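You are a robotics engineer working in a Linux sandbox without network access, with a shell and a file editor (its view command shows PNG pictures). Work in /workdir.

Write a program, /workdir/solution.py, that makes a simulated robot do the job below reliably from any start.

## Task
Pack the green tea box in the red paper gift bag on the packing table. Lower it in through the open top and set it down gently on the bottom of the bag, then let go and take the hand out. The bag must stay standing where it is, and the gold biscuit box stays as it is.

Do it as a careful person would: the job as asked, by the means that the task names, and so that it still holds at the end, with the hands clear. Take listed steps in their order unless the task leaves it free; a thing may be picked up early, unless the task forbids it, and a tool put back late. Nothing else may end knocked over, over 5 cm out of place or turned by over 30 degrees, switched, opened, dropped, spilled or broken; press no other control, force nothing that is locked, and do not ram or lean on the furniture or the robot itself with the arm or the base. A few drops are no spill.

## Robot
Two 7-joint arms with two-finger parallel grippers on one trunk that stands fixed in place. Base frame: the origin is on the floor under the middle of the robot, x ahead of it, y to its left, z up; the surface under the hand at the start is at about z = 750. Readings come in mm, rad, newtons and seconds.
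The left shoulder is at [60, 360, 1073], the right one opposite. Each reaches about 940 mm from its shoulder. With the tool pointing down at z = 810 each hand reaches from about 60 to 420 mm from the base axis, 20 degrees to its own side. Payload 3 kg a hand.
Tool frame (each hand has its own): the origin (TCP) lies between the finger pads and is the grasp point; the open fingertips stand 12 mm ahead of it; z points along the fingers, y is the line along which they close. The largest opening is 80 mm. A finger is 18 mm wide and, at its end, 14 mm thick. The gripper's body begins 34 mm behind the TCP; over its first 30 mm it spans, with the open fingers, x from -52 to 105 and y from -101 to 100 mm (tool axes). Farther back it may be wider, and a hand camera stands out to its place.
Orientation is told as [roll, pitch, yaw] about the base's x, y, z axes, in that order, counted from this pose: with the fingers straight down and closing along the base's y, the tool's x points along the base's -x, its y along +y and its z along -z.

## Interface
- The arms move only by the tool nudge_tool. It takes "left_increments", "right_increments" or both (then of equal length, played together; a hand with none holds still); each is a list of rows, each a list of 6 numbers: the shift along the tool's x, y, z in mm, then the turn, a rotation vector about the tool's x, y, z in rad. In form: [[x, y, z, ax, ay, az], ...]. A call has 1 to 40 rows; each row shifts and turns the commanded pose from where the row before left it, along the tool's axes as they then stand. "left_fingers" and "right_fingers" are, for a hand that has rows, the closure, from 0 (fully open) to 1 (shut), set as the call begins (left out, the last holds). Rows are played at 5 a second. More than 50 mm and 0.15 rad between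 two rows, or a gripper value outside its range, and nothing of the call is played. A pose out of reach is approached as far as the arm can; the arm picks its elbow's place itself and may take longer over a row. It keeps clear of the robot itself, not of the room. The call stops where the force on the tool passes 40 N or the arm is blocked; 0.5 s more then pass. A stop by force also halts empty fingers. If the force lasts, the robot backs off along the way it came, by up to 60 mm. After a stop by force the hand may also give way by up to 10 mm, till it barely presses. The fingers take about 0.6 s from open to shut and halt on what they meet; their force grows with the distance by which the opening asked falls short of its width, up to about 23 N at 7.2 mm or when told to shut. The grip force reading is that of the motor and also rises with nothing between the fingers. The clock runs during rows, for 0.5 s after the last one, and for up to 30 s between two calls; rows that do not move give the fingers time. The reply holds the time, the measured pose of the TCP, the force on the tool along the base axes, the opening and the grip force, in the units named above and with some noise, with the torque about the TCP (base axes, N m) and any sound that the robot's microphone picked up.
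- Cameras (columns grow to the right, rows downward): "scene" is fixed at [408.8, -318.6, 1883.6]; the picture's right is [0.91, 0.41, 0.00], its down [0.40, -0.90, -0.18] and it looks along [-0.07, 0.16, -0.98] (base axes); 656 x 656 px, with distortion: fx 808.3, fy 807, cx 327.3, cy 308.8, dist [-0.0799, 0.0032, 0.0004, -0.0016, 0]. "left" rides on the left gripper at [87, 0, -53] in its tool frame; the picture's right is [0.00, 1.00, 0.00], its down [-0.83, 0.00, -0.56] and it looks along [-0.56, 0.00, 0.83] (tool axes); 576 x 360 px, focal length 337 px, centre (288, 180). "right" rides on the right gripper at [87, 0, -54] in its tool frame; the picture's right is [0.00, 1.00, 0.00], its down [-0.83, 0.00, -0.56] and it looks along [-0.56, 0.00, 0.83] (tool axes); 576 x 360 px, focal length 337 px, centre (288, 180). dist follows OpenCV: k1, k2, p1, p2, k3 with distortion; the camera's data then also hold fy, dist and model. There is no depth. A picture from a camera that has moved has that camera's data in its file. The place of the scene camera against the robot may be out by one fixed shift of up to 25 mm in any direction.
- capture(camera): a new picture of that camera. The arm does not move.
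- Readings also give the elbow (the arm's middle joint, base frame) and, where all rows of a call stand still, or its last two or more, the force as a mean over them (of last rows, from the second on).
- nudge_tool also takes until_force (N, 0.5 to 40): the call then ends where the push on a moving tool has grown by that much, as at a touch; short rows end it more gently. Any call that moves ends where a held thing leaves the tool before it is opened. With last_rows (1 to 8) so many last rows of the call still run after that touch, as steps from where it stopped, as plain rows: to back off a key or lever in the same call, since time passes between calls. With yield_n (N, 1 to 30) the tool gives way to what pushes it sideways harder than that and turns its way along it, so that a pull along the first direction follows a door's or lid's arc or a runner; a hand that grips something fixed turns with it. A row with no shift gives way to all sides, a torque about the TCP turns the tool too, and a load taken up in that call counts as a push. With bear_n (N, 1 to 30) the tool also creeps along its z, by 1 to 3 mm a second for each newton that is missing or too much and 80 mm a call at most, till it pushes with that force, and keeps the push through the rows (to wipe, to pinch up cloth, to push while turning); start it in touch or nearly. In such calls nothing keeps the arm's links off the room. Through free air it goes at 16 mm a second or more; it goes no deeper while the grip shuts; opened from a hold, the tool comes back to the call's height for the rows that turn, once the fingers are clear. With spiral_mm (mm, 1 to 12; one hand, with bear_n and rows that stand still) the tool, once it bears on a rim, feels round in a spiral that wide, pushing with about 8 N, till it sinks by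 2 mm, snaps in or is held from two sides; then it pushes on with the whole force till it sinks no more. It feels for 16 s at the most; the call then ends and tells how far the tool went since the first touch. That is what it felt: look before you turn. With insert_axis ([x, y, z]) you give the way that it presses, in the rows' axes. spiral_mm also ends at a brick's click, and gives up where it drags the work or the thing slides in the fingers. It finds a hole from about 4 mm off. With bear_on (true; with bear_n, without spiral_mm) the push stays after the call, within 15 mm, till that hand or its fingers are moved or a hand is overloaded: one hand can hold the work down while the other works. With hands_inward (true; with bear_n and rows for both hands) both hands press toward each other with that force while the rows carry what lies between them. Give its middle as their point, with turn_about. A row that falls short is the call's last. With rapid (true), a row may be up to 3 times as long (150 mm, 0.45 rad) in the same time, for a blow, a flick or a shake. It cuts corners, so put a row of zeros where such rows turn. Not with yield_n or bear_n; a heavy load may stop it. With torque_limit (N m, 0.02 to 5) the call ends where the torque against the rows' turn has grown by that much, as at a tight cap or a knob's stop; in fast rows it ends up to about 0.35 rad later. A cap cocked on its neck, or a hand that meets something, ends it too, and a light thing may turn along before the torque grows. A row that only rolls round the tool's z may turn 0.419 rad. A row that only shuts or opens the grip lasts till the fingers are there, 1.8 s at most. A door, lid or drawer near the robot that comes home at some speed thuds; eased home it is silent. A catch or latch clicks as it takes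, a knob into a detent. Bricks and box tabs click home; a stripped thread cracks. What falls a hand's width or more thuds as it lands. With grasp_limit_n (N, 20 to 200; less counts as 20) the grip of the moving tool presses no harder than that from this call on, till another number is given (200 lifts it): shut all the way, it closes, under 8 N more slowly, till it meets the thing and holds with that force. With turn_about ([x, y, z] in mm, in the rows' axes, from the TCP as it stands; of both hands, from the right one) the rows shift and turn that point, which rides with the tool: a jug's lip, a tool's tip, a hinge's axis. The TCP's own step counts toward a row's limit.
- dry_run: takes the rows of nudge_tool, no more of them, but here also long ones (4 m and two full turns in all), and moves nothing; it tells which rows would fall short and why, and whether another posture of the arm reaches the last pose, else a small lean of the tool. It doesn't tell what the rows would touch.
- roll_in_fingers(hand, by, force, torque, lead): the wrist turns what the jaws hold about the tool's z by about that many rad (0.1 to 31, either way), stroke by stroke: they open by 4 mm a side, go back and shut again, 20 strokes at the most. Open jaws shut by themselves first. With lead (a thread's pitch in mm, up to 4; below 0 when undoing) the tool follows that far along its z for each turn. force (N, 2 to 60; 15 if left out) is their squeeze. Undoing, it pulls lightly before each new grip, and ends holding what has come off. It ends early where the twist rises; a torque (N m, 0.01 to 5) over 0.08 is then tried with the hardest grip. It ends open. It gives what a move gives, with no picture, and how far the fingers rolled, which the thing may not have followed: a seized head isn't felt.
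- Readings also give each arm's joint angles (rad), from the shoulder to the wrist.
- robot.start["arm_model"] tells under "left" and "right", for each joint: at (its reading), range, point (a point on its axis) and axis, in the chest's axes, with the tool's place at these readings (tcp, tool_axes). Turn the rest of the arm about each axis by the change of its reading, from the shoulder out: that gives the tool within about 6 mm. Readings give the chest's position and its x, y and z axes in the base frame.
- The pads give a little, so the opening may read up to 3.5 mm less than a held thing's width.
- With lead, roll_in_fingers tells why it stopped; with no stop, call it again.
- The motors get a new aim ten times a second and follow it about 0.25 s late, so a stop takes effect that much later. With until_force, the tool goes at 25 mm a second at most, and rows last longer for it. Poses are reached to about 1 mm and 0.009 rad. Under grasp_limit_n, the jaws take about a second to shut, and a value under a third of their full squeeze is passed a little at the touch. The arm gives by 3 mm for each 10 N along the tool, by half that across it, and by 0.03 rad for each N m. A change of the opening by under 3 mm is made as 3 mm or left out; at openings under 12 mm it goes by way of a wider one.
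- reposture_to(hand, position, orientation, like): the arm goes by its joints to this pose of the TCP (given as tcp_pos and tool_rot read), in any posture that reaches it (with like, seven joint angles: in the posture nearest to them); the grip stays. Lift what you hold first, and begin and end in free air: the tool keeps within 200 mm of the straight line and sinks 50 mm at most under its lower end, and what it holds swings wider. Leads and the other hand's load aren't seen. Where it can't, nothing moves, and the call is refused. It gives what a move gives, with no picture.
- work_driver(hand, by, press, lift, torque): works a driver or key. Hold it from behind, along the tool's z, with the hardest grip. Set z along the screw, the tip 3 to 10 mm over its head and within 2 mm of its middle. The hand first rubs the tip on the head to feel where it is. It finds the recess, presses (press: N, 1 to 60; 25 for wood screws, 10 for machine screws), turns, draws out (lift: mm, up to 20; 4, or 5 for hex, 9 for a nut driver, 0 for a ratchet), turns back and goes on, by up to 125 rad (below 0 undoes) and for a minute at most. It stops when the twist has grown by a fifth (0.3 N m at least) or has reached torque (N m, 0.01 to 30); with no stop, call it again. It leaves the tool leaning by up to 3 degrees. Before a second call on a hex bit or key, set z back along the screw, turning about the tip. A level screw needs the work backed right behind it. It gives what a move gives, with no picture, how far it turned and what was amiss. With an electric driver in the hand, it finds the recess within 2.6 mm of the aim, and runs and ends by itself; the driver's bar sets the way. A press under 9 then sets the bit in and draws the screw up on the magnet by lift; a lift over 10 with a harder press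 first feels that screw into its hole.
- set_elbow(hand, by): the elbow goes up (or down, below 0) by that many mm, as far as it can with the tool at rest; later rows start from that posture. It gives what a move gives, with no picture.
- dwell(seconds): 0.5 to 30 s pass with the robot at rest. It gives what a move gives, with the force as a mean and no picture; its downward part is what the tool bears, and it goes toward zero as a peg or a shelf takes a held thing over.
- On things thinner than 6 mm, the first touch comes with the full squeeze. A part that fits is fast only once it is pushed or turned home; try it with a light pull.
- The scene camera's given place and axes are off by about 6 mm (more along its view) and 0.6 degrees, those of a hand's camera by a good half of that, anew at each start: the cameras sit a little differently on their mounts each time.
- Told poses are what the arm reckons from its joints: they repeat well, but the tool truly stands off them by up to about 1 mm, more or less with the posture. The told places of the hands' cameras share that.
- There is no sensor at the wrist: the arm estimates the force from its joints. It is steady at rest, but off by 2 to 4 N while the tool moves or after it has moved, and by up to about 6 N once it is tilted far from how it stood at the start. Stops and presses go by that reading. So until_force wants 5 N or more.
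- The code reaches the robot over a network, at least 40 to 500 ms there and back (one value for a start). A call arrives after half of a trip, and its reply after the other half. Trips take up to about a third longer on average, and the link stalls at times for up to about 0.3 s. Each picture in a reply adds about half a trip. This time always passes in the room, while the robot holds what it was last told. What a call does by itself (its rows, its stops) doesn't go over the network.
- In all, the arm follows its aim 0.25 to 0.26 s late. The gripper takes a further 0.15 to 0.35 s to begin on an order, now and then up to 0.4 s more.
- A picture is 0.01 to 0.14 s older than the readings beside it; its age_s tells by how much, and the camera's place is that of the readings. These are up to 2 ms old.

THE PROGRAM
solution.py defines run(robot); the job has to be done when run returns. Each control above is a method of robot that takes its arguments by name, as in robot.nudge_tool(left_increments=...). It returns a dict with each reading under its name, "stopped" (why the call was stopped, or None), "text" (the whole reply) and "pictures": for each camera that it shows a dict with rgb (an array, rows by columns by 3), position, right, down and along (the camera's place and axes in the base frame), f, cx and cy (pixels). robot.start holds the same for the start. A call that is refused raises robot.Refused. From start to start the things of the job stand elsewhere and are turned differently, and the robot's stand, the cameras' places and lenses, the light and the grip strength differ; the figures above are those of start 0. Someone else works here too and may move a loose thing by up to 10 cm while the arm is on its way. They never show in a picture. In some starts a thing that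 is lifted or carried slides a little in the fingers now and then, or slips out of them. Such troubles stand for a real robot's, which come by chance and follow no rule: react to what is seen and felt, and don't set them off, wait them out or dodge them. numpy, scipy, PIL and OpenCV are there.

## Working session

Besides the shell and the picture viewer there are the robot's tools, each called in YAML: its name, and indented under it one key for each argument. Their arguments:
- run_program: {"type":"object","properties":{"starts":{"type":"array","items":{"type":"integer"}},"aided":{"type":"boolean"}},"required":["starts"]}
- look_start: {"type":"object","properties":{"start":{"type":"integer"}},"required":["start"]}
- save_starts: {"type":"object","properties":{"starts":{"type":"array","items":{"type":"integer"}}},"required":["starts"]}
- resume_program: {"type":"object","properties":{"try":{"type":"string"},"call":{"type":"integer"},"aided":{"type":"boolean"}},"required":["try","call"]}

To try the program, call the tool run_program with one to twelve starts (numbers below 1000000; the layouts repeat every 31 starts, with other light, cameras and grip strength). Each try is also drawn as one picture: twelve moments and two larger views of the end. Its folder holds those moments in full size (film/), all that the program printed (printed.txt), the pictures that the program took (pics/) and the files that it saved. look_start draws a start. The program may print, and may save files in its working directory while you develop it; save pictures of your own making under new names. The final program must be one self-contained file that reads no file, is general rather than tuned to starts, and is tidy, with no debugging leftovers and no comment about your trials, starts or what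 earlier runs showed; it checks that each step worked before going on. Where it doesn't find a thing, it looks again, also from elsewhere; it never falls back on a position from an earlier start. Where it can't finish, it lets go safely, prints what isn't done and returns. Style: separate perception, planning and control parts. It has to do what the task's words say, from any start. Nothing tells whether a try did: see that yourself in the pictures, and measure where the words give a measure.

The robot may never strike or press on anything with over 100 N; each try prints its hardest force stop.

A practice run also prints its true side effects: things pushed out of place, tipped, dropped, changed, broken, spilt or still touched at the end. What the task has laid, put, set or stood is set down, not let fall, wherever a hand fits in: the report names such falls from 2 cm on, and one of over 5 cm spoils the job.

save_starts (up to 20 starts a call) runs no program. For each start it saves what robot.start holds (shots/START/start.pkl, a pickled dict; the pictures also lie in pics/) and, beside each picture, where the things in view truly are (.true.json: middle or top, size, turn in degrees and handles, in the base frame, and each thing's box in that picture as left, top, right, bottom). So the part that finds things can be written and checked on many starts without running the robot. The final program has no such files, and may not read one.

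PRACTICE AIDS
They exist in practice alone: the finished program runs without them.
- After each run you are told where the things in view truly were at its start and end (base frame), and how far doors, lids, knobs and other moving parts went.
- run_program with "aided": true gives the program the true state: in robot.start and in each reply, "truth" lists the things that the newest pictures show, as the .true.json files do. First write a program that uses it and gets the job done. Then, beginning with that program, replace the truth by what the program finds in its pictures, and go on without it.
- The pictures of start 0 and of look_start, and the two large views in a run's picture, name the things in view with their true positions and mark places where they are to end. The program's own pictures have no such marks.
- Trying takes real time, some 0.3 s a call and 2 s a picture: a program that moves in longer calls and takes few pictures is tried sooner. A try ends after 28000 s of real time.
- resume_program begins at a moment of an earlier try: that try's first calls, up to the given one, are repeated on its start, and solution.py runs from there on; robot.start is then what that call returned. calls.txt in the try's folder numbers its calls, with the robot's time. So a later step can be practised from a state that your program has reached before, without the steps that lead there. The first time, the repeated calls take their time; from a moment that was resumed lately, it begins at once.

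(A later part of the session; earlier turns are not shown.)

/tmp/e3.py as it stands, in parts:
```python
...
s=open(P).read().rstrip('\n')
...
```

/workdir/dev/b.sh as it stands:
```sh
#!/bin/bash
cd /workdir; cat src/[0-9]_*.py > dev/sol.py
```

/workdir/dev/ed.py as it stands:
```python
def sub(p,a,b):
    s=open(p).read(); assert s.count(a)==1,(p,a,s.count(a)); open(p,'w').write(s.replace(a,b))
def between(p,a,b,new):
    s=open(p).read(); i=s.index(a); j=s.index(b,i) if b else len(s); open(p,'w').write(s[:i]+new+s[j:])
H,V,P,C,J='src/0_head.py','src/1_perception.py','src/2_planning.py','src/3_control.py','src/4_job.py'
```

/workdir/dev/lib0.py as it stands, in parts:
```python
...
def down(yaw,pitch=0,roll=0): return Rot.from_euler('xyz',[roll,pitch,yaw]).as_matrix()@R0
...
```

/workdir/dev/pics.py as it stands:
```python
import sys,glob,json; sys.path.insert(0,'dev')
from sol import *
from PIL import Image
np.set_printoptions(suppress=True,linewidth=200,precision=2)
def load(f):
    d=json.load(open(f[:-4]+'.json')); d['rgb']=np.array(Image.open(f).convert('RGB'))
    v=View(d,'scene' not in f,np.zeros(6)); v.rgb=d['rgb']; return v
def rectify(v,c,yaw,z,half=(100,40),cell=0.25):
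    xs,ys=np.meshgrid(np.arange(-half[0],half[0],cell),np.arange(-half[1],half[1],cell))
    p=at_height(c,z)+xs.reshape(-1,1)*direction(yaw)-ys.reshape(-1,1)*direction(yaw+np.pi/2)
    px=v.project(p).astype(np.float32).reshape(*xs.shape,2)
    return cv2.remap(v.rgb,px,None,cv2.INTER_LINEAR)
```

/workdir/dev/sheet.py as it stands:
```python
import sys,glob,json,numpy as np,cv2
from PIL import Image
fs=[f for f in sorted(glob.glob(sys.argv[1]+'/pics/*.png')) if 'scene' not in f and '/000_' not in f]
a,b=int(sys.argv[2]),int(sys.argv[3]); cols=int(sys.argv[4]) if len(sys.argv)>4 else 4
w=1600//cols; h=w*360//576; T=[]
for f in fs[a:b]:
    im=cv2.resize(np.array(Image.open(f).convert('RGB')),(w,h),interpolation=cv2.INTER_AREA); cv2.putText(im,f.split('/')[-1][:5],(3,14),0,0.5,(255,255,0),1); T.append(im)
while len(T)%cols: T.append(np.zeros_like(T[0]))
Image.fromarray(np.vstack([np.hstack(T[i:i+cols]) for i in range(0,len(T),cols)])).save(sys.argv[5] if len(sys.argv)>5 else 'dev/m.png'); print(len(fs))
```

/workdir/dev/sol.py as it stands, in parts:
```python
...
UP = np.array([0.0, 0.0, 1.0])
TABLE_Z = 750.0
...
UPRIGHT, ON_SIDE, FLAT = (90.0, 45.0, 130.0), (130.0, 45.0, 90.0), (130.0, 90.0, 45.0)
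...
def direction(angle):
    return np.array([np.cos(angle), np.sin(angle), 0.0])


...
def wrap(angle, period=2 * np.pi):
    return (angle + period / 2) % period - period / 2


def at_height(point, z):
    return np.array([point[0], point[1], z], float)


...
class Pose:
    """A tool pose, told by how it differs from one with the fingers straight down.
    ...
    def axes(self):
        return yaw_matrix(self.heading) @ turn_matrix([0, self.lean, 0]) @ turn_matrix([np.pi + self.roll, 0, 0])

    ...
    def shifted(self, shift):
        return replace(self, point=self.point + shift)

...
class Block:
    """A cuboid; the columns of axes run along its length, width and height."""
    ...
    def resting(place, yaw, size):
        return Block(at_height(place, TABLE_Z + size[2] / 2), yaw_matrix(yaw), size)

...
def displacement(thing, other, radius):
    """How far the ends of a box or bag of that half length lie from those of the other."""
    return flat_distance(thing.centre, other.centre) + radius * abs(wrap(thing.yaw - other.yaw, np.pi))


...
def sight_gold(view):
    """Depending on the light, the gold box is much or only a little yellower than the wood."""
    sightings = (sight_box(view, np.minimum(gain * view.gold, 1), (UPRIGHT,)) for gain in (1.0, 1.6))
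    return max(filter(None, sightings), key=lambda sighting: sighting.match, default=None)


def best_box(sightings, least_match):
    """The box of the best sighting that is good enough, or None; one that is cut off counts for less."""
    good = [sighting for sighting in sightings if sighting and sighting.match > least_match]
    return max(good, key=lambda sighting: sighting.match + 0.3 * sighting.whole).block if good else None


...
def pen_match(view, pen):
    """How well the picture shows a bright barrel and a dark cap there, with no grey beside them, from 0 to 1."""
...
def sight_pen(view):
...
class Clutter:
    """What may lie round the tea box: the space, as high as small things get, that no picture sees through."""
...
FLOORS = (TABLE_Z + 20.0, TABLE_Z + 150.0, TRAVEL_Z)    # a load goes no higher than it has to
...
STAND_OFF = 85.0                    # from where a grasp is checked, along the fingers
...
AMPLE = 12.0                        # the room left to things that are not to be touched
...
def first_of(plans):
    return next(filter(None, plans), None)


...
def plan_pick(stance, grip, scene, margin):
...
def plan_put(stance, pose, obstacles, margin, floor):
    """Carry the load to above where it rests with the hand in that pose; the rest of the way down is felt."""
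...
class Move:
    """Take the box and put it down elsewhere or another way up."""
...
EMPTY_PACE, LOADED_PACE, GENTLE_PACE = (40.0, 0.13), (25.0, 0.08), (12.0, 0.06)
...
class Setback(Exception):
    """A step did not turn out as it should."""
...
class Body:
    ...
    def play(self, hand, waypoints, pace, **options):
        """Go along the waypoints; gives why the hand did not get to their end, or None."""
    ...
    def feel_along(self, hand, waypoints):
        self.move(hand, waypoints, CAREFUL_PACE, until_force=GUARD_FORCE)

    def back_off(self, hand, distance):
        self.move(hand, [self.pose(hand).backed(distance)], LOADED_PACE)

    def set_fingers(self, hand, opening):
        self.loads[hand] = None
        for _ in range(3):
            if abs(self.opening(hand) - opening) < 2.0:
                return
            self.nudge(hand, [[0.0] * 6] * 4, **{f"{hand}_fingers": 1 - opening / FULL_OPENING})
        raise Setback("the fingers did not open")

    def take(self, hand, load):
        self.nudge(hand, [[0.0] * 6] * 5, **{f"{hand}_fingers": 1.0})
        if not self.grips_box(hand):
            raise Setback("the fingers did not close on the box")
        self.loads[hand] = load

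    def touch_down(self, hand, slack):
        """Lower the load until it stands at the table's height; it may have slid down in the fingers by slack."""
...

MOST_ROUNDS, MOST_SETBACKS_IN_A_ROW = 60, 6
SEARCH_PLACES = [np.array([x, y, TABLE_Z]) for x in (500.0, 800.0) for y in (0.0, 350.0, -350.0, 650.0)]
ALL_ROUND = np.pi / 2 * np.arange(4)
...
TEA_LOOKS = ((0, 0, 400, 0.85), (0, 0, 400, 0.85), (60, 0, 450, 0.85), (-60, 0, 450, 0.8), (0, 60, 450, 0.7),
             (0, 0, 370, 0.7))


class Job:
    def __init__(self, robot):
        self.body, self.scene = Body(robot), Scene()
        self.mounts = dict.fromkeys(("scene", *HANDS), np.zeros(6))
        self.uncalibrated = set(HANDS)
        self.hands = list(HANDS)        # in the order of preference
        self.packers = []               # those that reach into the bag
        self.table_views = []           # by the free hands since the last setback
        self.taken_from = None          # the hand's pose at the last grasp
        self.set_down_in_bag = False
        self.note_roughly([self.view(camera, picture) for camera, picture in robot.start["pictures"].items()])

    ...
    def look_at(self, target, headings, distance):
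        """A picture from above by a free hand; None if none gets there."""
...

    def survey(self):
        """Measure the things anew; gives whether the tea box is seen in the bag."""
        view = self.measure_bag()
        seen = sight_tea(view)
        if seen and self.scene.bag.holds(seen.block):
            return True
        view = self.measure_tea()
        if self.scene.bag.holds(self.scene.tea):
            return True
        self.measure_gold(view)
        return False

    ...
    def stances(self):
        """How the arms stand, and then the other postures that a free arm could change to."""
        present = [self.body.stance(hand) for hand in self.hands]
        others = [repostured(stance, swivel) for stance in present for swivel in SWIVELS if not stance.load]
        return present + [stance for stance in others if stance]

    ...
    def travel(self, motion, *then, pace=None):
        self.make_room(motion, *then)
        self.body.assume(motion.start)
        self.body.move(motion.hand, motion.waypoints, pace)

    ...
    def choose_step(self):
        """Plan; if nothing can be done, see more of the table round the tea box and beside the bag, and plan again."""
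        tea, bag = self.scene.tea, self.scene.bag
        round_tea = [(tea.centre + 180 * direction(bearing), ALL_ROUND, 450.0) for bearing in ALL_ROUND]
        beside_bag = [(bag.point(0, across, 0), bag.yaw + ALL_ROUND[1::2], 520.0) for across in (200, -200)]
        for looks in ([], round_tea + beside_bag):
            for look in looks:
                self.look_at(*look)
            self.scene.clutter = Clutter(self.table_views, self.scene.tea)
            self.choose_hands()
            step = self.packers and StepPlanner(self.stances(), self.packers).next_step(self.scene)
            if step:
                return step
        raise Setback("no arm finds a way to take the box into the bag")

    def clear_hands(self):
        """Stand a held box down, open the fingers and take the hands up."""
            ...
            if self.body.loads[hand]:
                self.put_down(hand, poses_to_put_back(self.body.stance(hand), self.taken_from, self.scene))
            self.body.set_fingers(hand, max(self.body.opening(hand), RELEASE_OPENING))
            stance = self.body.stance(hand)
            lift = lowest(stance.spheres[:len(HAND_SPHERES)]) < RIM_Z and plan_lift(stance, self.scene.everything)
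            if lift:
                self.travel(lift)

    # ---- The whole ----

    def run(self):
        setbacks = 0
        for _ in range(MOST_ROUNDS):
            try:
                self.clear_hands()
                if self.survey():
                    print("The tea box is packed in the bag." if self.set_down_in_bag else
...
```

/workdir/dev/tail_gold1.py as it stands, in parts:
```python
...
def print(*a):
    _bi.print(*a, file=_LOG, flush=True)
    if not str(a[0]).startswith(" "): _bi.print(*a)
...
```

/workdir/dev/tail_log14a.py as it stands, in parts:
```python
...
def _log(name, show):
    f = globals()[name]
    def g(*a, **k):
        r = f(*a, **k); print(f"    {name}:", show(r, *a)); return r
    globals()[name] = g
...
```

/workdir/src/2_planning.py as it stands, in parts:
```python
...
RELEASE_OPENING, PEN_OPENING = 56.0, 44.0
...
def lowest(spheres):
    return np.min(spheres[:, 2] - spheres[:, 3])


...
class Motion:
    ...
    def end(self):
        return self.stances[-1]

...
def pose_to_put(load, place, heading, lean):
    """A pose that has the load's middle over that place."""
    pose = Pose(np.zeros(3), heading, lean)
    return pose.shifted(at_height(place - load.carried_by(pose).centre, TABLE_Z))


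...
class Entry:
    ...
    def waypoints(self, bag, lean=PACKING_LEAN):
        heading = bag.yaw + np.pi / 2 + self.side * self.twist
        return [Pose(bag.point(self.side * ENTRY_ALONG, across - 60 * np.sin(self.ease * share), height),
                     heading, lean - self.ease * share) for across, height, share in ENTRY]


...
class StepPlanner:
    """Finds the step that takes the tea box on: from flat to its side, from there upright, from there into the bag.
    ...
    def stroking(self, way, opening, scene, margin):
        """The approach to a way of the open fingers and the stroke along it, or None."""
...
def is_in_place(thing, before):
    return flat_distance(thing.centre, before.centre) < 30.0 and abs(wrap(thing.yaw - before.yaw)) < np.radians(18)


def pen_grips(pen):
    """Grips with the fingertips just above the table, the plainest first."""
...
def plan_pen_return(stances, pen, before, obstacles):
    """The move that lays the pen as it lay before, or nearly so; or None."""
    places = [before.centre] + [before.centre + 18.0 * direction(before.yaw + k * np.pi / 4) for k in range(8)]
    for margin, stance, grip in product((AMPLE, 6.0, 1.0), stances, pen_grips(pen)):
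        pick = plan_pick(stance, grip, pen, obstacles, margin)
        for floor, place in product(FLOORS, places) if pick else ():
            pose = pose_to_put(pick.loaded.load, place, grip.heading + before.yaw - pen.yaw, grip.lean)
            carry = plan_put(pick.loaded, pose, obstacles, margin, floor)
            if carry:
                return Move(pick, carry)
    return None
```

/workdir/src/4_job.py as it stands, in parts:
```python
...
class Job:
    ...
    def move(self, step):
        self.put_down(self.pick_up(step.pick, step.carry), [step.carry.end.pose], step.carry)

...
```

```bash
cd /workdir; cat > /tmp/e4.py <<'E'
import sys; sys.path.insert(0,'dev')
from ed import *
between(P,'    for margin, stance, grip in product((AMPLE, 6.0, 1.0), stances, pen_grips(pen)):',None,'''    for margin, floor, stance, grip in product((AMPLE, 6.0, 1.0), FLOORS, stances, pen_grips(pen)):
        pick = plan_pick(stance, grip, pen, obstacles, margin)
        for place in places if pick else ():
            pose = pose_to_put(pick.loaded.load, place, grip.heading + before.yaw - pen.yaw, grip.lean)
            carry = plan_put(pick.loaded, pose, obstacles, margin, floor)
            if carry:
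                return Move(pick, carry)
    return None


''')
sub(J,'MOST_ROUNDS, MOST_SETBACKS_IN_A_ROW = 60, 6','MOST_ROUNDS, MOST_SETBACKS_IN_A_ROW, MOST_PEN_ROUNDS = 60, 6, 5')
sub(J,'''             (0, 0, 370, 0.7))

''','''             (0, 0, 370, 0.7))


def round_about(place):
    return [place + 180 * direction(bearing) for bearing in ALL_ROUND]

''')
sub(J,'''        self.set_down_in_bag = False
''','''        self.as_found = None            # the bag, the gold box and the pen before anything was handled
        self.has_slipped = self.set_down_in_bag = False
''')
sub(J,'''    def survey(self):''','''    def find_pen(self, places):
        """The pen in the hands' latest pictures, else where the scene camera has it or at those places; or None."""
        pen = first_of(map(sight_pen, reversed(self.table_views)))
        if pen:
            return pen
        hint = sight_pen(self.view("scene"))
        views = (self.look_at(place, ALL_ROUND, 450.0) for place in ([hint.centre] if hint else []) + places)
        return first_of(map(sight_pen, filter(None, views)))

    def survey(self):''')
sub(J,'''        round_tea = [(tea.centre + 180 * direction(bearing), ALL_ROUND, 450.0) for bearing in ALL_ROUND]
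''','''        round_tea = [(place, ALL_ROUND, 450.0) for place in round_about(tea.centre)]
''')
between(J,'    # ---- The whole ----',None,'''    # ---- After a fall ----

    def lay_pen_back(self, pen, before):
        for place in round_about((pen.centre + before.centre) / 2) + [pen.centre]:
            view = self.look_at(place, pen.yaw + ALL_ROUND, 450.0)
        pen = (view and sight_pen(view)) or pen
        self.scene.clutter = Clutter(self.table_views, pen)
        step = plan_pen_return(self.stances(), pen, before, self.scene.bystanders)
        if not step:
            raise Setback("no arm finds a way to lay the pen back")
        body, pick, hand = self.body, step.pick, step.carry.hand
        body.set_fingers(hand, PEN_OPENING)
        self.travel(pick.approach, pick.descent, step.carry)
        if pen_match(self.view(hand), pen) < 0.5:
            raise Setback("the pen has moved")
        try:
            body.feel_along(hand, pick.descent.waypoints)
            body.take(hand, pick.loaded.load)
            body.play(hand, step.carry.waypoints, GENTLE_PACE)
            body.touch_down(hand, 6.0)
        finally:
            body.set_fingers(hand, PEN_OPENING)
            body.back_off(hand, STAND_OFF)

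    def restore_pen(self, before):
        """Lay the pen back if it has been pushed away; gives whether it is seen in its place."""
        for _ in range(MOST_PEN_ROUNDS):
            try:
                self.clear_hands()
                self.table_views = []
                pen = self.find_pen([before.centre] + round_about(before.centre) + SEARCH_PLACES)
                if not pen or is_in_place(pen, before):
                    return bool(pen)
                self.lay_pen_back(pen, before)
            except Setback as setback:
                print(f"Setback: {setback}.")
        return False

    def gold_stands(self, before):
        views = (self.look_at(place, before.yaw + ALL_ROUND, 420.0)
                 for place in [before.centre] + round_about(before.centre))
        gold = first_of(best_box([sight_gold(view)], 0.6) for view in views if view)
        return bool(gold) and displacement(gold, before, 45.0) < 35.0

    def see_to_surroundings(self):
        """Check what the falling box may have hit. Only the pen is put right: bag and gold box are to be left alone."""
        bag, gold, pen = self.as_found
        if pen and not self.restore_pen(pen):
            print("Not done: the pen is not back in its place.")
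        if displacement(self.scene.bag, bag, 100.0) > 50.0:
            print("Not done: the bag does not stand where it stood.")
        if gold and not self.gold_stands(gold):
            print("Not done: the gold box does not stand as it stood.")

    # ---- The whole ----

    def pack_tea(self):
        """Go on step by step until the tea box is seen in the bag; gives whether it is."""
        setbacks = 0
        for _ in range(MOST_ROUNDS):
            try:
                self.clear_hands()
                if self.survey():
                    return True
                if not self.as_found:
                    self.as_found = self.scene.bag, self.scene.gold, self.find_pen(round_about(self.scene.tea.centre))
                step = self.choose_step()
                {Pack: self.pack, Move: self.move, Tip: self.tip, Drag: self.drag}[type(step)](step)
                setbacks = 0
            except Slip as slip:
                print(f"Setback: {slip}.")
                self.scene.tea = Block.resting(slip.place, 0.0, UPRIGHT)
                self.has_slipped, self.table_views = True, []
            except Setback as setback:
                print(f"Setback: {setback}.")
                setbacks, self.table_views = setbacks + 1, []
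                if setbacks == MOST_SETBACKS_IN_A_ROW:
                    break
        return False

    def run(self):
        packed = self.pack_tea()
        if not packed:
            print("Not done: the tea box is not packed in the bag.")
        elif not self.set_down_in_bag:
            print("Not done: the tea box is in the bag, but it fell in and was not set down.")
        else:
            print("The tea box is packed in the bag.")
        try:
            if packed and self.has_slipped:
                self.see_to_surroundings()
            self.clear_hands()
        except Setback as setback:
            print(f"Not done: the last checks and the clearing of the hands were cut short, as {setback}.")


def run(robot):
    Job(robot).run()
''')
E
python3 /tmp/e4.py; bash dev/b.sh; awk 'length>120{print FILENAME": "FNR}' src/*.py; python3 -m pyflakes dev/sol.py 2>&1 | head
cat > dev/t_pen.py <<'E'
import sys; sys.path.insert(0,'dev')
from pics import *
for r in sorted(glob.glob(sys.argv[1])):
    out=[]
    for f in sorted(glob.glob(r+'/pics/*.png'))[:int(sys.argv[2])]:
        v=load(f); s=sight_pen(v)
        if s: out.append(f"{f.split('/')[-1][:5]} {s.centre[0]:.0f},{s.centre[1]:.0f} y{np.degrees(wrap(s.yaw)):.0f}")
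    print(r[-8:],' | '.join(out))
E
python3 dev/t_pen.py 'runs/05[135]_*' 14 | cut -c1-220
```

```text
python3.13: No module named pyflakes
start170 000_s 470,122 y-86 | 028_r 465,131 y-86 | 032_r 465,129 y-87
start171 000_s 455,412 y-86 | 007_l 471,429 y-86
start172 000_l 467,129 y-86 | 031_r 467,131 y-86
start173 000_l 467,178 y-86 | 000_s 479,173 y-87
start174 007_l 468,532 y-86 | 032_l 467,530 y-86
start175 000_l 466,84 y-86 | 000_r 471,75 y-86 | 007_r 468,75 y-86 | 009_r 469,75 y-86
start176 000_s 467,413 y-86 | 006_l 463,434 y-86
start177 000_s 455,129 y-86 | 026_r 468,133 y-86
start178 007_r 461,131 y-87 | 009_r 461,135 y-86 | 027_r 461,130 y-87 | 029_r 461,135 y-87
start179 000_l 517,383 y-87 | 006_l 518,379 y-86 | 028_l 518,380 y-87 | 031_l 519,379 y-87
start180 000_l 471,533 y-86 | 006_l 471,532 y-86 | 009_l 470,532 y-87 | 029_l 466,533 y-86 | 032_l 465,533 y-87
start181 000_l 474,131 y-86 | 006_r 464,123 y-86 | 009_r 464,122 y-86
start182 000_l 471,80 y-85 | 000_s 470,72 y-86 | 006_r 462,84 y-86 | 009_r 461,84 y-86 | 033_r 462,85 y-86 | 035_r 462,85 y-86 | 038_r 461,84 y-86
start183 000_l 466,730 y-86 | 000_s 457,740 y-86 | 005_l 466,728 y-86 | 008_l 465,729 y-86
start184 000_s 483,115 y-86 | 034_r 431,126 y-86
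start185 000_l 467,133 y-86 | 007_r 467,128 y-86 | 029_r 466,133 y-86 | 047_r 466,133 y-85
start186 000_l 468,129 y-86 | 000_s 479,125 y-86 | 006_r 465,128 y-86 | 009_r 467,128 y-86 | 028_r 467,131 y-86 | 031_r 467,131 y-86
start187 000_l 1060,396 y-130 | 011_l 1066,398 y-131 | 041_l 1058,402 y-132 | 046_l 1057,401 y-131 | 049_l 1058,397 y-131
start188 000_l 466,83 y-90 | 000_s 446,68 y-86 | 007_r 467,78 y-86 | 032_r 464,85 y-86
start189 000_s 459,437 y-86 | 007_l 473,425 y-86
start190 000_l 471,128 y-87 | 000_s 471,116 y-86 | 006_r 468,133 y-86 | 011_r 463,133 y-86
start191 000_s 447,412 y-86 | 007_l 469,428 y-86
start192 000_s 484,124 y-86 | 029_r 466,134 y-86
start193 000_l 467,531 y-87 | 000_s 449,533 y-86 | 006_l 466,529 y-87 | 009_l 467,531 y-86
5_start0 000_l 469,131 y-85 | 000_s 472,132 y-87 | 007_r 464,133 y-86 | 009_r 464,132 y-86 | 012_r 463,132 y-86 | 035_r 464,132 y-86 | 040_r 464,132 y-86
_start10 000_l 463,528 y-86 | 000_s 476,539 y-87 | 010_l 470,538 y-86
_start13 007_r 469,178 y-86 | 033_r 465,180 y-86 | 038_r 465,180 y-86
_start16 007_l 470,438 y-86 | 010_l 471,439 y-86 | 029_l 471,440 y-86 | 037_l 472,440 y-86 | 041_l 471,427 y-86 | 044_l 462,432 y-86
_start18 000_l 463,178 y-86 | 000_s 474,204 y-86 | 007_r 468,177 y-86 | 039_r 469,178 y-86
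start182 000_l 471,80 y-85 | 000_s 470,72 y-86 | 007_r 462,84 y-86 | 009_r 461,84 y-86 | 012_r 462,84 y-86 | 035_r 461,83 y-86 | 042_r 470,78 y-86
_start21 000_l 468,430 y-86 | 000_s 435,421 y-86 | 007_l 467,431 y-86 | 031_l 467,432 y-86 | 037_l 467,432 y-86 | 041_l 467,431 y-86
_start25 000_l 471,535 y-86 | 007_l 465,526 y-86 | 010_l 466,527 y-87 | 012_l 466,527 y-86 | 030_l 469,534 y-86 | 035_l 469,534 y-86 | 037_l 465,531 y-86
5_start3 000_l 469,428 y-86 | 007_l 469,428 y-87 | 035_l 468,429 y-86 | 039_l 468,430 y-87
5_start5 000_s 474,429 y-86 | 007_l 471,430 y-86 | 010_l 469,429 y-86 | 029_l 470,430 y-86 | 036_l 464,437 y-86 | 042_l 469,431 y-86
```

```bash
cd /workdir; sed -i 's/displacement(gold, before, 45.0) < 35.0/displacement(gold, before, 45.0) < 50.0/' src/4_job.py; cp dev/tail_log14a.py dev/tail.py; cat >> dev/tail.py <<'E'
_log("sight_pen", lambda r, *a: r and f"{r.centre} y{np.degrees(wrap(r.yaw)):.0f}")
_log("plan_pen_return", lambda r, *a: r and f"{r.carry.hand} ln{np.degrees(r.pick.grip.lean):.0f} o{r.pick.grip.offset:.0f} hd{np.degrees(wrap(r.pick.grip.heading)):.0f} to {r.carry.end.pose.point} up{max(lowest(s.spheres) for s in r.carry.stances) - TABLE_Z:.0f} cpu{_time.process_time():.0f}")
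_lay = Job.lay_pen_back
def lay(self, pen, before):
    print(f"Pen {pen.centre} y{np.degrees(wrap(pen.yaw)):.0f} was {before.centre} y{np.degrees(wrap(before.yaw)):.0f}"); return _lay(self, pen, before)
Job.lay_pen_back = lay
E
cp dev/tail.py dev/tail_pen.py; cat >> dev/tail_pen.py <<'E'
_pt = Job.pack_tea
def pack_tea(self):
    ok = _pt(self); body = self.body
    if not ok or self.has_slipped or not self.as_found[2]: return ok
    self.has_slipped = True; pen = self.as_found[2]
    for p in round_about(pen.centre): self.look_at(p, ALL_ROUND, 450.0)
    self.scene.clutter = Clutter(self.table_views, pen)
    rng = np.random.default_rng(int(abs(pen.centre).sum() * 100))
    sc = replace(self.scene, tea=pen); pl = StepPlanner(self.stances(), self.packers)
    for _ in range(200):
        d = rng.choice([-1, 1]) * pen.axes[:, 1]; at = at_height(pen.centre + rng.uniform(-50, 50) * pen.axes[:, 0], 769); far = rng.uniform(30, 90)
        p = Pose(at, pen.yaw + rng.choice([0, np.pi]), np.radians(rng.choice([0, -20, -35])))
        way = [p.shifted(-40 * d + 85 * UP), p.shifted(-40 * d), p.shifted(far * d), p.shifted(far * d + 85 * UP)]
        m = pl.stroking(way, 14.0, sc, 3.0)
        if m: break
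    else:
        print("nopush"); return ok
    body.set_fingers(m[0].hand, 14.0); self.travel(*m); body.move(m[0].hand, m[1].waypoints[:1], (12.0, 0.06)); body.move(m[0].hand, m[1].waypoints[1:], (rng.choice([15.0, 35.0]), 0.06))
    print("PUSHED"); return ok
Job.pack_tea = pack_tea
E
bash dev/build.sh tail_pen.py
```

```text
(no output)
```

run_program:
  starts: [0,3,5,13,16,25,174,184]

```text
start 0: the program ran to its end; ended at 178 s after 72 calls; force stops 0; side effects: none; picture: runs/057_start0/film.png
truly, at the start (base frame, mm): tea box middle [333.0, -70.0, 815.0], turned -90.0 degrees; red gift bag middle [501.0, -350.0, 883.0]; red cord middle [437.0, -346.0, 1009.0]
truly, at the end (base frame, mm): tea box middle [493.0, -295.0, 816.0], turned -8.0 degrees; red gift bag middle [502.0, -350.0, 883.0]; red cord middle [437.0, -347.0, 1009.0]; biscuit box middle [483.0, -70.0, 815.0], turned -90.0 degrees; marker pen middle [468.0, 134.0, 758.0], turned -86.0 degrees
Pack h130 r ln22 o28 w70 gap32
PUSHED
The tea box is packed in the bag.
Pen [420.9 138.1 759.5] y-63 was [466.  132.4 759.5] y-86

start 3: the program ran to its end; ended at 221 s after 74 calls; force stops 0; side effects: none; picture: runs/057_start3/film.png
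truly, at the start (base frame, mm): tea box middle [629.0, 339.0, 815.0], turned -142.0 degrees; red gift bag middle [501.0, -50.0, 883.0]; red cord middle [437.0, -46.0, 1009.0]
truly, at the end (base frame, mm): tea box middle [492.0, 3.0, 816.0], turned 172.0 degrees; red gift bag middle [502.0, -50.0, 883.0]; biscuit box middle [738.0, 230.0, 815.0], turned -90.0 degrees; red cord middle [437.0, -47.0, 1009.0]; red cord middle [583.0, -55.0, 928.0]
Pack h130 l ln22 o28 w70 gap37
PUSHED
The tea box is packed in the bag.
Pen [383.8 401.2 759.5] y-53 was [468.5 429.6 759.5] y-86

start 5: the program ran to its end; ended at 688 s after 189 calls; force stops 0; side effects: none; picture: runs/057_start5/film.png
truly, at the start (base frame, mm): tea box middle [559.0, 332.0, 815.0], turned 30.0 degrees; red gift bag middle [501.0, -50.0, 883.0]; red cord middle [437.0, -46.0, 1009.0]; red cord middle [582.0, -55.0, 928.0]
truly, at the end (base frame, mm): tea box middle [487.0, -104.0, 816.0], turned -178.0 degrees; red gift bag middle [503.0, -51.0, 883.0]; red cord middle [438.0, -47.0, 1010.0]; biscuit box middle [559.0, 230.0, 815.0], turned -90.0 degrees; red cord middle [584.0, -54.0, 928.0]; marker pen middle [486.0, 448.0, 758.0], turned -88.0 degrees
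Pack h130 l ln22 o28 w70 gap25
Setback: the load slipped out of the fingers.
Pack h130 l ln22 o28 w70 gap37
Setback: the load slipped out of the fingers.
Drag l gap25 ln-30 [392.  437.8 772.5] y-14.3 to [340.  270.  772.5] y-14.3
Drag l gap13 ln30 [344.7 276.6 772.5] y-14.5 to [370.  510.  772.5] y15.5
Drag l gap17 ln30 [359.7 510.  772.5] y15.9 to [340.  270.  772.5] y15.9
Drag l gap20 ln30 [346.4 283.5 772.5] y16.0 to [370.  510.  772.5] y16.0
Drag l gap33 ln15 [375.1 508.4 772.5] y15.9 to [340.  540.  772.5] y15.9
Drag l gap32 ln15 [342.7 538.6 772.5] y15.9 to [340.  570.  772.5] y15.9
Tip l gap30 ln0 [340.1 567.  772.5] y16.1 to [362.3 490.1 795. ] y16.1
Move h90 l ln-45 o45 w70 gap32 to [333.8 562.1]
Setback: the load slipped out of the fingers.
Move h90 l ln35 o-45 w70 gap14 to [357.5 525. ]
Pack h130 l ln22 o28 w70 gap91
The tea box is packed in the bag.

start 13: the program ran to its end; ended at 196 s after 69 calls; force stops 0; side effects: none; picture: runs/057_start13/film.png
truly, at the start (base frame, mm): tea box middle [634.0, 85.0, 815.0], turned -143.0 degrees; red gift bag middle [501.0, -300.0, 883.0]; red cord middle [437.0, -296.0, 1009.0]
truly, at the end (base frame, mm): tea box middle [490.0, -244.0, 816.0], turned -8.0 degrees; red gift bag middle [501.0, -300.0, 883.0]; red cord middle [437.0, -297.0, 1009.0]; red cord middle [582.0, -305.0, 928.0]; biscuit box middle [650.0, -54.0, 815.0], turned -90.0 degrees
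Pack h130 r ln22 o28 w70 gap34
PUSHED
The tea box is packed in the bag.
Pen [404.9 187.1 759.5] y-133 was [468.5 178.9 759.5] y-86

start 16: the program ran to its end; ended at 214 s after 74 calls; force stops 0; side effects: none; picture: runs/057_start16/film.png
truly, at the start (base frame, mm): tea box middle [584.0, 335.0, 815.0], turned -165.0 degrees; red gift bag middle [501.0, -50.0, 883.0]; red cord middle [437.0, -46.0, 1009.0]
truly, at the end (base frame, mm): tea box middle [484.0, -102.0, 816.0], turned 2.0 degrees; red gift bag middle [501.0, -50.0, 883.0]; red cord middle [437.0, -46.0, 1010.0]; biscuit box middle [602.0, 230.0, 815.0], turned -90.0 degrees; red cord middle [582.0, -55.0, 928.0]; marker pen middle [470.0, 436.0, 758.0], turned -86.0 degrees
Pack h130 l ln22 o28 w54 gap18
PUSHED
The tea box is packed in the bag.
Pen [587.8 436.4 759.5] y-83 was [468.1 435.1 759.5] y-86

start 25: the program ran to its end; ended at 175 s after 71 calls; force stops 0; side effects: none; picture: runs/057_start25/film.png
truly, at the start (base frame, mm): tea box middle [356.0, 330.0, 815.0], turned -90.0 degrees; red gift bag middle [501.0, 50.0, 883.0]; red cord middle [437.0, 54.0, 1009.0]
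truly, at the end (base frame, mm): tea box middle [485.0, -3.0, 816.0], turned 1.0 degrees; red gift bag middle [502.0, 49.0, 883.0]; biscuit box middle [506.0, 330.0, 815.0], turned -90.0 degrees; red cord middle [437.0, 53.0, 1009.0]; marker pen middle [467.0, 530.0, 760.0], turned -86.0 degrees
Pack h130 r ln22 o28 w70 gap26
PUSHED
The tea box is packed in the bag.
Pen [529.5 518.  759.5] y-110 was [465.9 529.6 759.5] y-86

start 174: the program ran to its end; ended at 276 s after 102 calls; force stops 0; side effects: gift tipped; gift was pushed out of place; picture: runs/057_start174/film.png
truly, at the start (base frame, mm): tea box middle [493.0, 326.0, 815.0], turned 110.0 degrees; red gift bag middle [501.0, 50.0, 883.0]; red cord middle [437.0, 54.0, 1009.0]
truly, at the end (base frame, mm): tea box middle [494.0, 106.0, 816.0], turned -8.0 degrees; red gift bag middle [502.0, 50.0, 883.0]; red cord middle [583.0, 45.0, 928.0]; biscuit box middle [739.0, 275.0, 772.0], turned -89.0 degrees; red cord middle [437.0, 54.0, 1009.0]
Move h130 l ln-35 o0 w70 gap40 to [520. 360.]
Pack h130 l ln22 o28 w70 gap27
Setback: the load slipped out of the fingers.
Pack h130 l ln22 o28 w70 gap19
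Setback: the load slipped out of the fingers.
Move h130 l ln-20 o35 w70 gap20 to [520.4 395. ]
Pack h130 l ln22 o28 w70 gap40
The tea box is packed in the bag.
Not done: the gold box does not stand as it stood.

start 184: the program ran to its end; ended at 242 s after 78 calls; force stops 0; side effects: stamp tipped; stamp was pushed out of place; picture: runs/057_start184/film.png
truly, at the start (base frame, mm): tea box middle [593.0, -32.0, 815.0], turned 65.0 degrees; red gift bag middle [501.0, -350.0, 883.0]; red cord middle [437.0, -346.0, 1009.0]
truly, at the end (base frame, mm): tea box middle [494.0, -294.0, 816.0], turned 172.0 degrees; red gift bag middle [501.0, -350.0, 883.0]; red cord middle [437.0, -346.0, 1009.0]; biscuit box middle [496.0, -70.0, 815.0], turned -90.0 degrees; marker pen middle [461.0, 132.0, 759.0], turned -87.0 degrees
Pack h130 r ln22 o28 w70 gap23
PUSHED
The tea box is packed in the bag.
Pen [505.2 120.5 759.5] y-127 was [463.2 128.7 759.5] y-87
Setback: the load slipped out of the fingers.
```

```bash
cd /workdir; sed -n '/PUSHED/,$p' runs/057_start184/log.txt | cut -c1-150 | grep -v "sight_pen: None" | head -70; python3 dev/sheet.py runs/057_start184 5 25 5; python3 dev/sheet.py runs/057_start174 0 25 5 dev/m2.png; grep -v "^    " runs/057_start174/log.txt | cut -c1-90 | sed -n '/^Pack/,$p' | head -50
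```

```text
PUSHED
The tea box is packed in the bag.
  t138 l 4r [516.7 180.5 854.4] hd-87 ln-35 w56.0 F[-0.2, -0.4, 2.6] q[0.32, 0.24, -0.03, 2.43, 1.21, 0.62, 0.84]  
  t141 l 7r [ 517.   180.5 1103.4] hd-87 ln-35 w56.0 F[-1.2, 0.8, 2.9] q[0.27, -0.26, -0.06, 2.36, 0.69, 0.99, 1.46]  
  pic13 scene
    plan_giving_way: [ 379.8  352.  1326. ]
  t150 l 40r [ 363.   329.6 1283.6] hd-3 ln-6 w56.0 F[-0.7, -1.0, 1.6] q[1.17, -1.06, -0.5, 2.22, -0.53, 1.81, -2.46]  
  t153 l 11r [ 379.2  352.3 1325.5] hd-67 ln-0 w56.0 F[-1.6, 2.1, 1.6] q[1.54, -1.11, -0.6, 1.95, -0.63, 2.12, -3.43]  
  t156 r 8r [ 407.8  129.  1132.2] hd-0 ln-26 w56.0 F[-0.4, 0.4, 1.0] q[0.81, 0.0, 0.23, 1.99, -0.48, 0.97, -1.86]  
  pic14 right
    sight_pen: [505.2 120.5 759.5] y-127
Pen [505.2 120.5 759.5] y-127 was [463.2 128.7 759.5] y-87
    plan_giving_way: [ 376.3  407.8 1326. ]
  t159 l 9r [ 376.4  407.3 1326. ] hd-57 ln0 w56.0 F[-0.8, -0.7, 1.8] q[1.44, -1.15, -0.6, 1.93, -0.67, 2.17, -3.37]  
  t162 r 8r [ 620.9  157.8 1132. ] hd-37 ln-25 w56.0 F[-1.8, 0.7, 2.4] q[0.84, 0.78, 0.04, 0.8, -0.48, 1.54, -1.62]  
  pic15 right
  t168 r 20r [ 450.4  260.6 1132.9] hd53 ln-26 w56.0 F[-0.7, -0.4, 2.5] q[0.61, 0.35, 0.47, 1.63, -0.29, 0.76, -2.89]  
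  pic16 right
  t172 r 14r [ 271.9   80.6 1134.2] hd53 ln-26 w56.0 F[-2.0, 0.1, 1.8] q[0.67, -0.47, 0.45, 2.49, 0.21, 0.64, -3.09]  
  pic17 right
  t182 r 40r [ 357.2 -101.1 1134. ] hd153 ln-26 w56.0 F[-2.0, 0.2, 3.2] q[-0.81, -0.85, 0.99, 2.21, 0.85, 1.92, 0.42]  
  t186 r 16r [ 451.7  -98.1 1133.1] hd53 ln-26 w56.0 F[-1.8, -0.6, 3.0] q[-0.95, -1.32, 0.99, 2.41, 1.39, 1.6, 1.91]  
  pic18 right
  t196 r 40r [ 466.1   27.9 1132.4] hd-47 ln-26 w56.0 F[-2.4, 0.6, 1.4] q[-0.84, -0.36, 1.59, 1.9, -0.09, 1.24, -1.55]  
  t200 r 16r [ 472.    76.1 1132.2] hd53 ln-26 w56.0 F[-1.5, -0.3, 3.1] q[0.01, -0.12, 0.78, 2.15, 0.22, 0.64, -3.42]  
  pic19 right
    sight_pen: [506.6 118.7 759.5] y-127
    plan_pen_return: right ln0 o0 hd-127 to [463.2 128.7 784. ] up20 cpu8
  t203 r 4r [ 472.4   75.9 1132.2] hd53 ln-26 w44.0 F[-1.7, -0.2, 3.2] q[0.01, -0.12, 0.78, 2.15, 0.22, 0.64, -3.42]  
  t212 r 38r [505.4 119.1 849.5] hd-127 ln0 w44.0 F[-0.7, 0.1, 2.0] q[0.35, 0.68, 0.52, 1.78, -0.45, 0.79, 0.18]  
  pic20 right
  t217 r 18r [506.8 118.4 764.6] hd-127 ln0 w44.0 F[-0.7, -0.3, 1.7] q[0.41, 0.85, 0.43, 1.74, -0.52, 0.67, 0.22]  
  t219 r 5r [506.9 118.3 764.5] hd-127 ln0 w15.8 F[-0.8, -0.3, 1.8] q[0.41, 0.85, 0.43, 1.74, -0.52, 0.67, 0.22]  
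  t223 r 15r [463.7 129.3 784.7] hd-87 ln-0 w0.0 F[-0.2, -0.1, 1.7] q[0.33, 0.81, 0.58, 1.83, -0.66, 0.71, -0.34] stopped in row 15 (right hand): the 
  t226 r 4r [463.7 129.2 784.6] hd-87 ln-0 w44.2 F[-0.2, -0.2, 1.7] q[0.33, 0.81, 0.58, 1.83, -0.66, 0.71, -0.34]  
  t227 r 4r [463.1 129.  869.3] hd-87 ln-0 w44.2 F[-0.9, 0.2, 2.1] q[0.26, 0.65, 0.68, 1.87, -0.55, 0.83, -0.4]  
Setback: the load slipped out of the fingers.
  t230 r 4r [463.1 129.2 869.2] hd-87 ln-0 w56.2 F[-1.0, 0.2, 2.3] q[0.26, 0.65, 0.68, 1.86, -0.55, 0.83, -0.4]  
  t232 r 7r [ 463.   129.1 1102.6] hd-87 ln-0 w56.2 F[-1.4, -0.1, 1.1] q[0.15, 0.35, 0.84, 1.66, -0.27, 1.26, -0.57]  
  pic21 scene
    sight_pen: [479.4 117.9 759.5] y-87
  t238 r 20r [ 424.7  118.  1133.1] hd-0 ln-26 w56.2 F[-1.2, 0.4, 2.0] q[-0.03, 0.01, 1.04, 1.99, -0.48, 0.96, -1.89]  
  pic22 right
    sight_pen: [459.9 131.  759.5] y-87
  t241 r 8r [ 440.3  -69.9 1147.5] hd1 ln-26 w56.2 F[-1.6, 0.2, 2.3] q[0.11, -0.52, 0.56, 2.44, 0.02, 0.78, -2.52]  
  pic23 right
    sight_box: gold [492.2 -47.9 815. ] y-89.3 m0.27 True
    sight_box: gold [493.6 -69.  815. ] y-88.2 m0.61 True
21
32
Pack h130 l ln22 o28 w70 gap27
  t74 l 4r [ 466.8  345.1 1193.2] hd20 ln-25 w69.7 F[-2.5, 0.6, -0.3] q[0.54, -0.77, -0.34
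  t80 l 23r [520.4 365.4 949.7] hd110 ln22 w69.7 F[-3.0, 0.2, 0.1] q[0.49, -0.11, -0.58, 2
  pic8 left
  t85 l 19r [531.2 331.4 870.6] hd110 ln22 w69.7 F[-2.3, -0.7, -0.8] q[0.53, 0.16, -0.49, 
  pic9 left
  t88 l 5r [531.2 331.3 870.8] hd110 ln22 w43.8 F[-2.0, -0.5, -0.8] q[0.53, 0.16, -0.49, 2
  t89 l 6r [531.6 334.7 919.1] hd110 ln22 w12.8 F[-2.1, -1.2, -1.3] q[0.53, 0.01, -0.53, 2
Setback: the load slipped out of the fingers.
  t92 l 4r [531.9 334.6 919.2] hd110 ln22 w56.3 F[-2.2, -1.3, -1.3] q[0.53, 0.01, -0.53, 2
  t94 l 6r [ 531.7  335.2 1102.8] hd110 ln22 w56.3 F[-1.7, 0.8, -0.9] q[0.42, -0.34, -0.44
  t99 l 20r [ 448.4   52.4 1269.9] hd-3 ln-25 w56.3 F[-2.5, 0.4, -0.4] q[0.82, -0.4, -0.05
  pic10 left
  t103 l 14r [ 476.7  335.  1192.9] hd-0 ln-26 w56.3 F[-1.4, -0.1, -1.1] q[0.64, -0.8, -0.
  pic11 left
  t106 l 8r [ 596.1  273.7 1193.8] hd-0 ln-26 w56.3 F[-2.6, 1.1, 0.4] q[0.8, -0.35, -0.56,
  pic12 left
Pack h130 l ln22 o28 w70 gap19
  t109 l 4r [ 595.9  274.1 1193.8] hd-0 ln-26 w70.4 F[-2.5, 1.1, -0.1] q[0.8, -0.36, -0.56
  t115 l 23r [526.  354.1 950. ] hd109 ln22 w70.4 F[-1.8, 0.7, 0.9] q[0.66, -0.1, -0.73, 2
  pic13 left
  t120 l 19r [537.6 321.4 871.3] hd109 ln22 w70.4 F[-1.2, 0.4, -0.9] q[0.68, 0.19, -0.62, 
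  pic14 left
  t122 l 5r [538.  321.2 871.5] hd109 ln22 w43.8 F[-2.1, -0.7, 2.2] q[0.68, 0.19, -0.62, 2
  t124 l 5r [537.3 323.6 930.1] hd109 ln22 w43.8 F[-1.6, -2.3, -4.1] q[0.69, -0.0, -0.67, 
  t127 l 12r [ 537.3  322.7 1196.4] hd109 ln22 w0.0 F[-1.8, -0.8, -1.2] q[0.58, -0.41, -0.
Setback: the load slipped out of the fingers.
  t130 l 4r [ 537.2  322.4 1196.9] hd109 ln22 w55.9 F[-2.0, -1.0, -0.7] q[0.58, -0.41, -0.
  t134 l 20r [ 447.6   52.6 1269.3] hd-3 ln-26 w55.9 F[-3.7, 0.1, -2.7] q[1.0, -0.42, -0.1
  pic15 left
  t139 l 14r [ 481.3  322.8 1192.8] hd0 ln-26 w55.9 F[-2.1, 0.1, -0.7] q[0.78, -0.82, -0.5
  pic16 left
  t142 l 8r [ 555.1  317.5 1193.4] hd0 ln-26 w55.9 F[-1.5, -1.4, -0.5] q[0.87, -0.58, -0.6
  pic17 left
  t145 l 8r [ 594.5  275.1 1193.6] hd0 ln-26 w55.9 F[-3.0, 0.4, 0.3] q[0.96, -0.4, -0.69, 
  pic18 left
Move h130 l ln-20 o35 w70 gap20 to [520.4 395. ]
  t148 l 4r [ 595.   275.5 1193.7] hd0 ln-26 w70.0 F[-2.5, -0.1, 0.0] q[0.96, -0.4, -0.69,
  t157 l 40r [ 607.8  374.2 1107.8] hd-109 ln-21 w70.0 F[-1.9, -1.5, 0.0] q[0.63, 0.1, -0.
  t159 l 7r [607.9 381.9 944.8] hd-91 ln-20 w70.0 F[-1.6, -1.2, -0.8] q[0.63, 0.28, -0.78,
  pic19 left
  t164 l 18r [608.  351.4 865.7] hd-90 ln-20 w70.0 F[-2.7, -0.2, -0.2] q[0.59, 0.44, -0.66
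  pic20 left
  t166 l 5r [608.1 351.5 866.1] hd-90 ln-20 w43.8 F[-2.7, 0.0, -0.4] q[0.59, 0.44, -0.66, 
  t170 l 15r [520.3 395.9 886.2] hd-91 ln-20 w43.8 F[-1.7, -2.0, -4.0] q[0.65, 0.17, -0.8,
  pic21 left
  t175 l 16r [520.7 396.  866. ] hd-91 ln-20 w43.8 F[-1.4, -1.5, -1.3] q[0.62, 0.24, -0.76
  t177 l 4r [520.7 396.  866. ] hd-91 ln-20 w55.9 F[-1.4, -1.5, -1.3] q[0.62, 0.24, -0.76,
  t178 l 4r [520.7 424.3 946.1] hd-91 ln-20 w55.9 F[-0.8, -1.4, -2.0] q[0.63, -0.01, -0.86
  t180 l 5r [ 520.6  423.8 1102.9] hd-91 ln-20 w55.9 F[-2.7, 0.2, -2.3] q[0.57, -0.32, -0.
```

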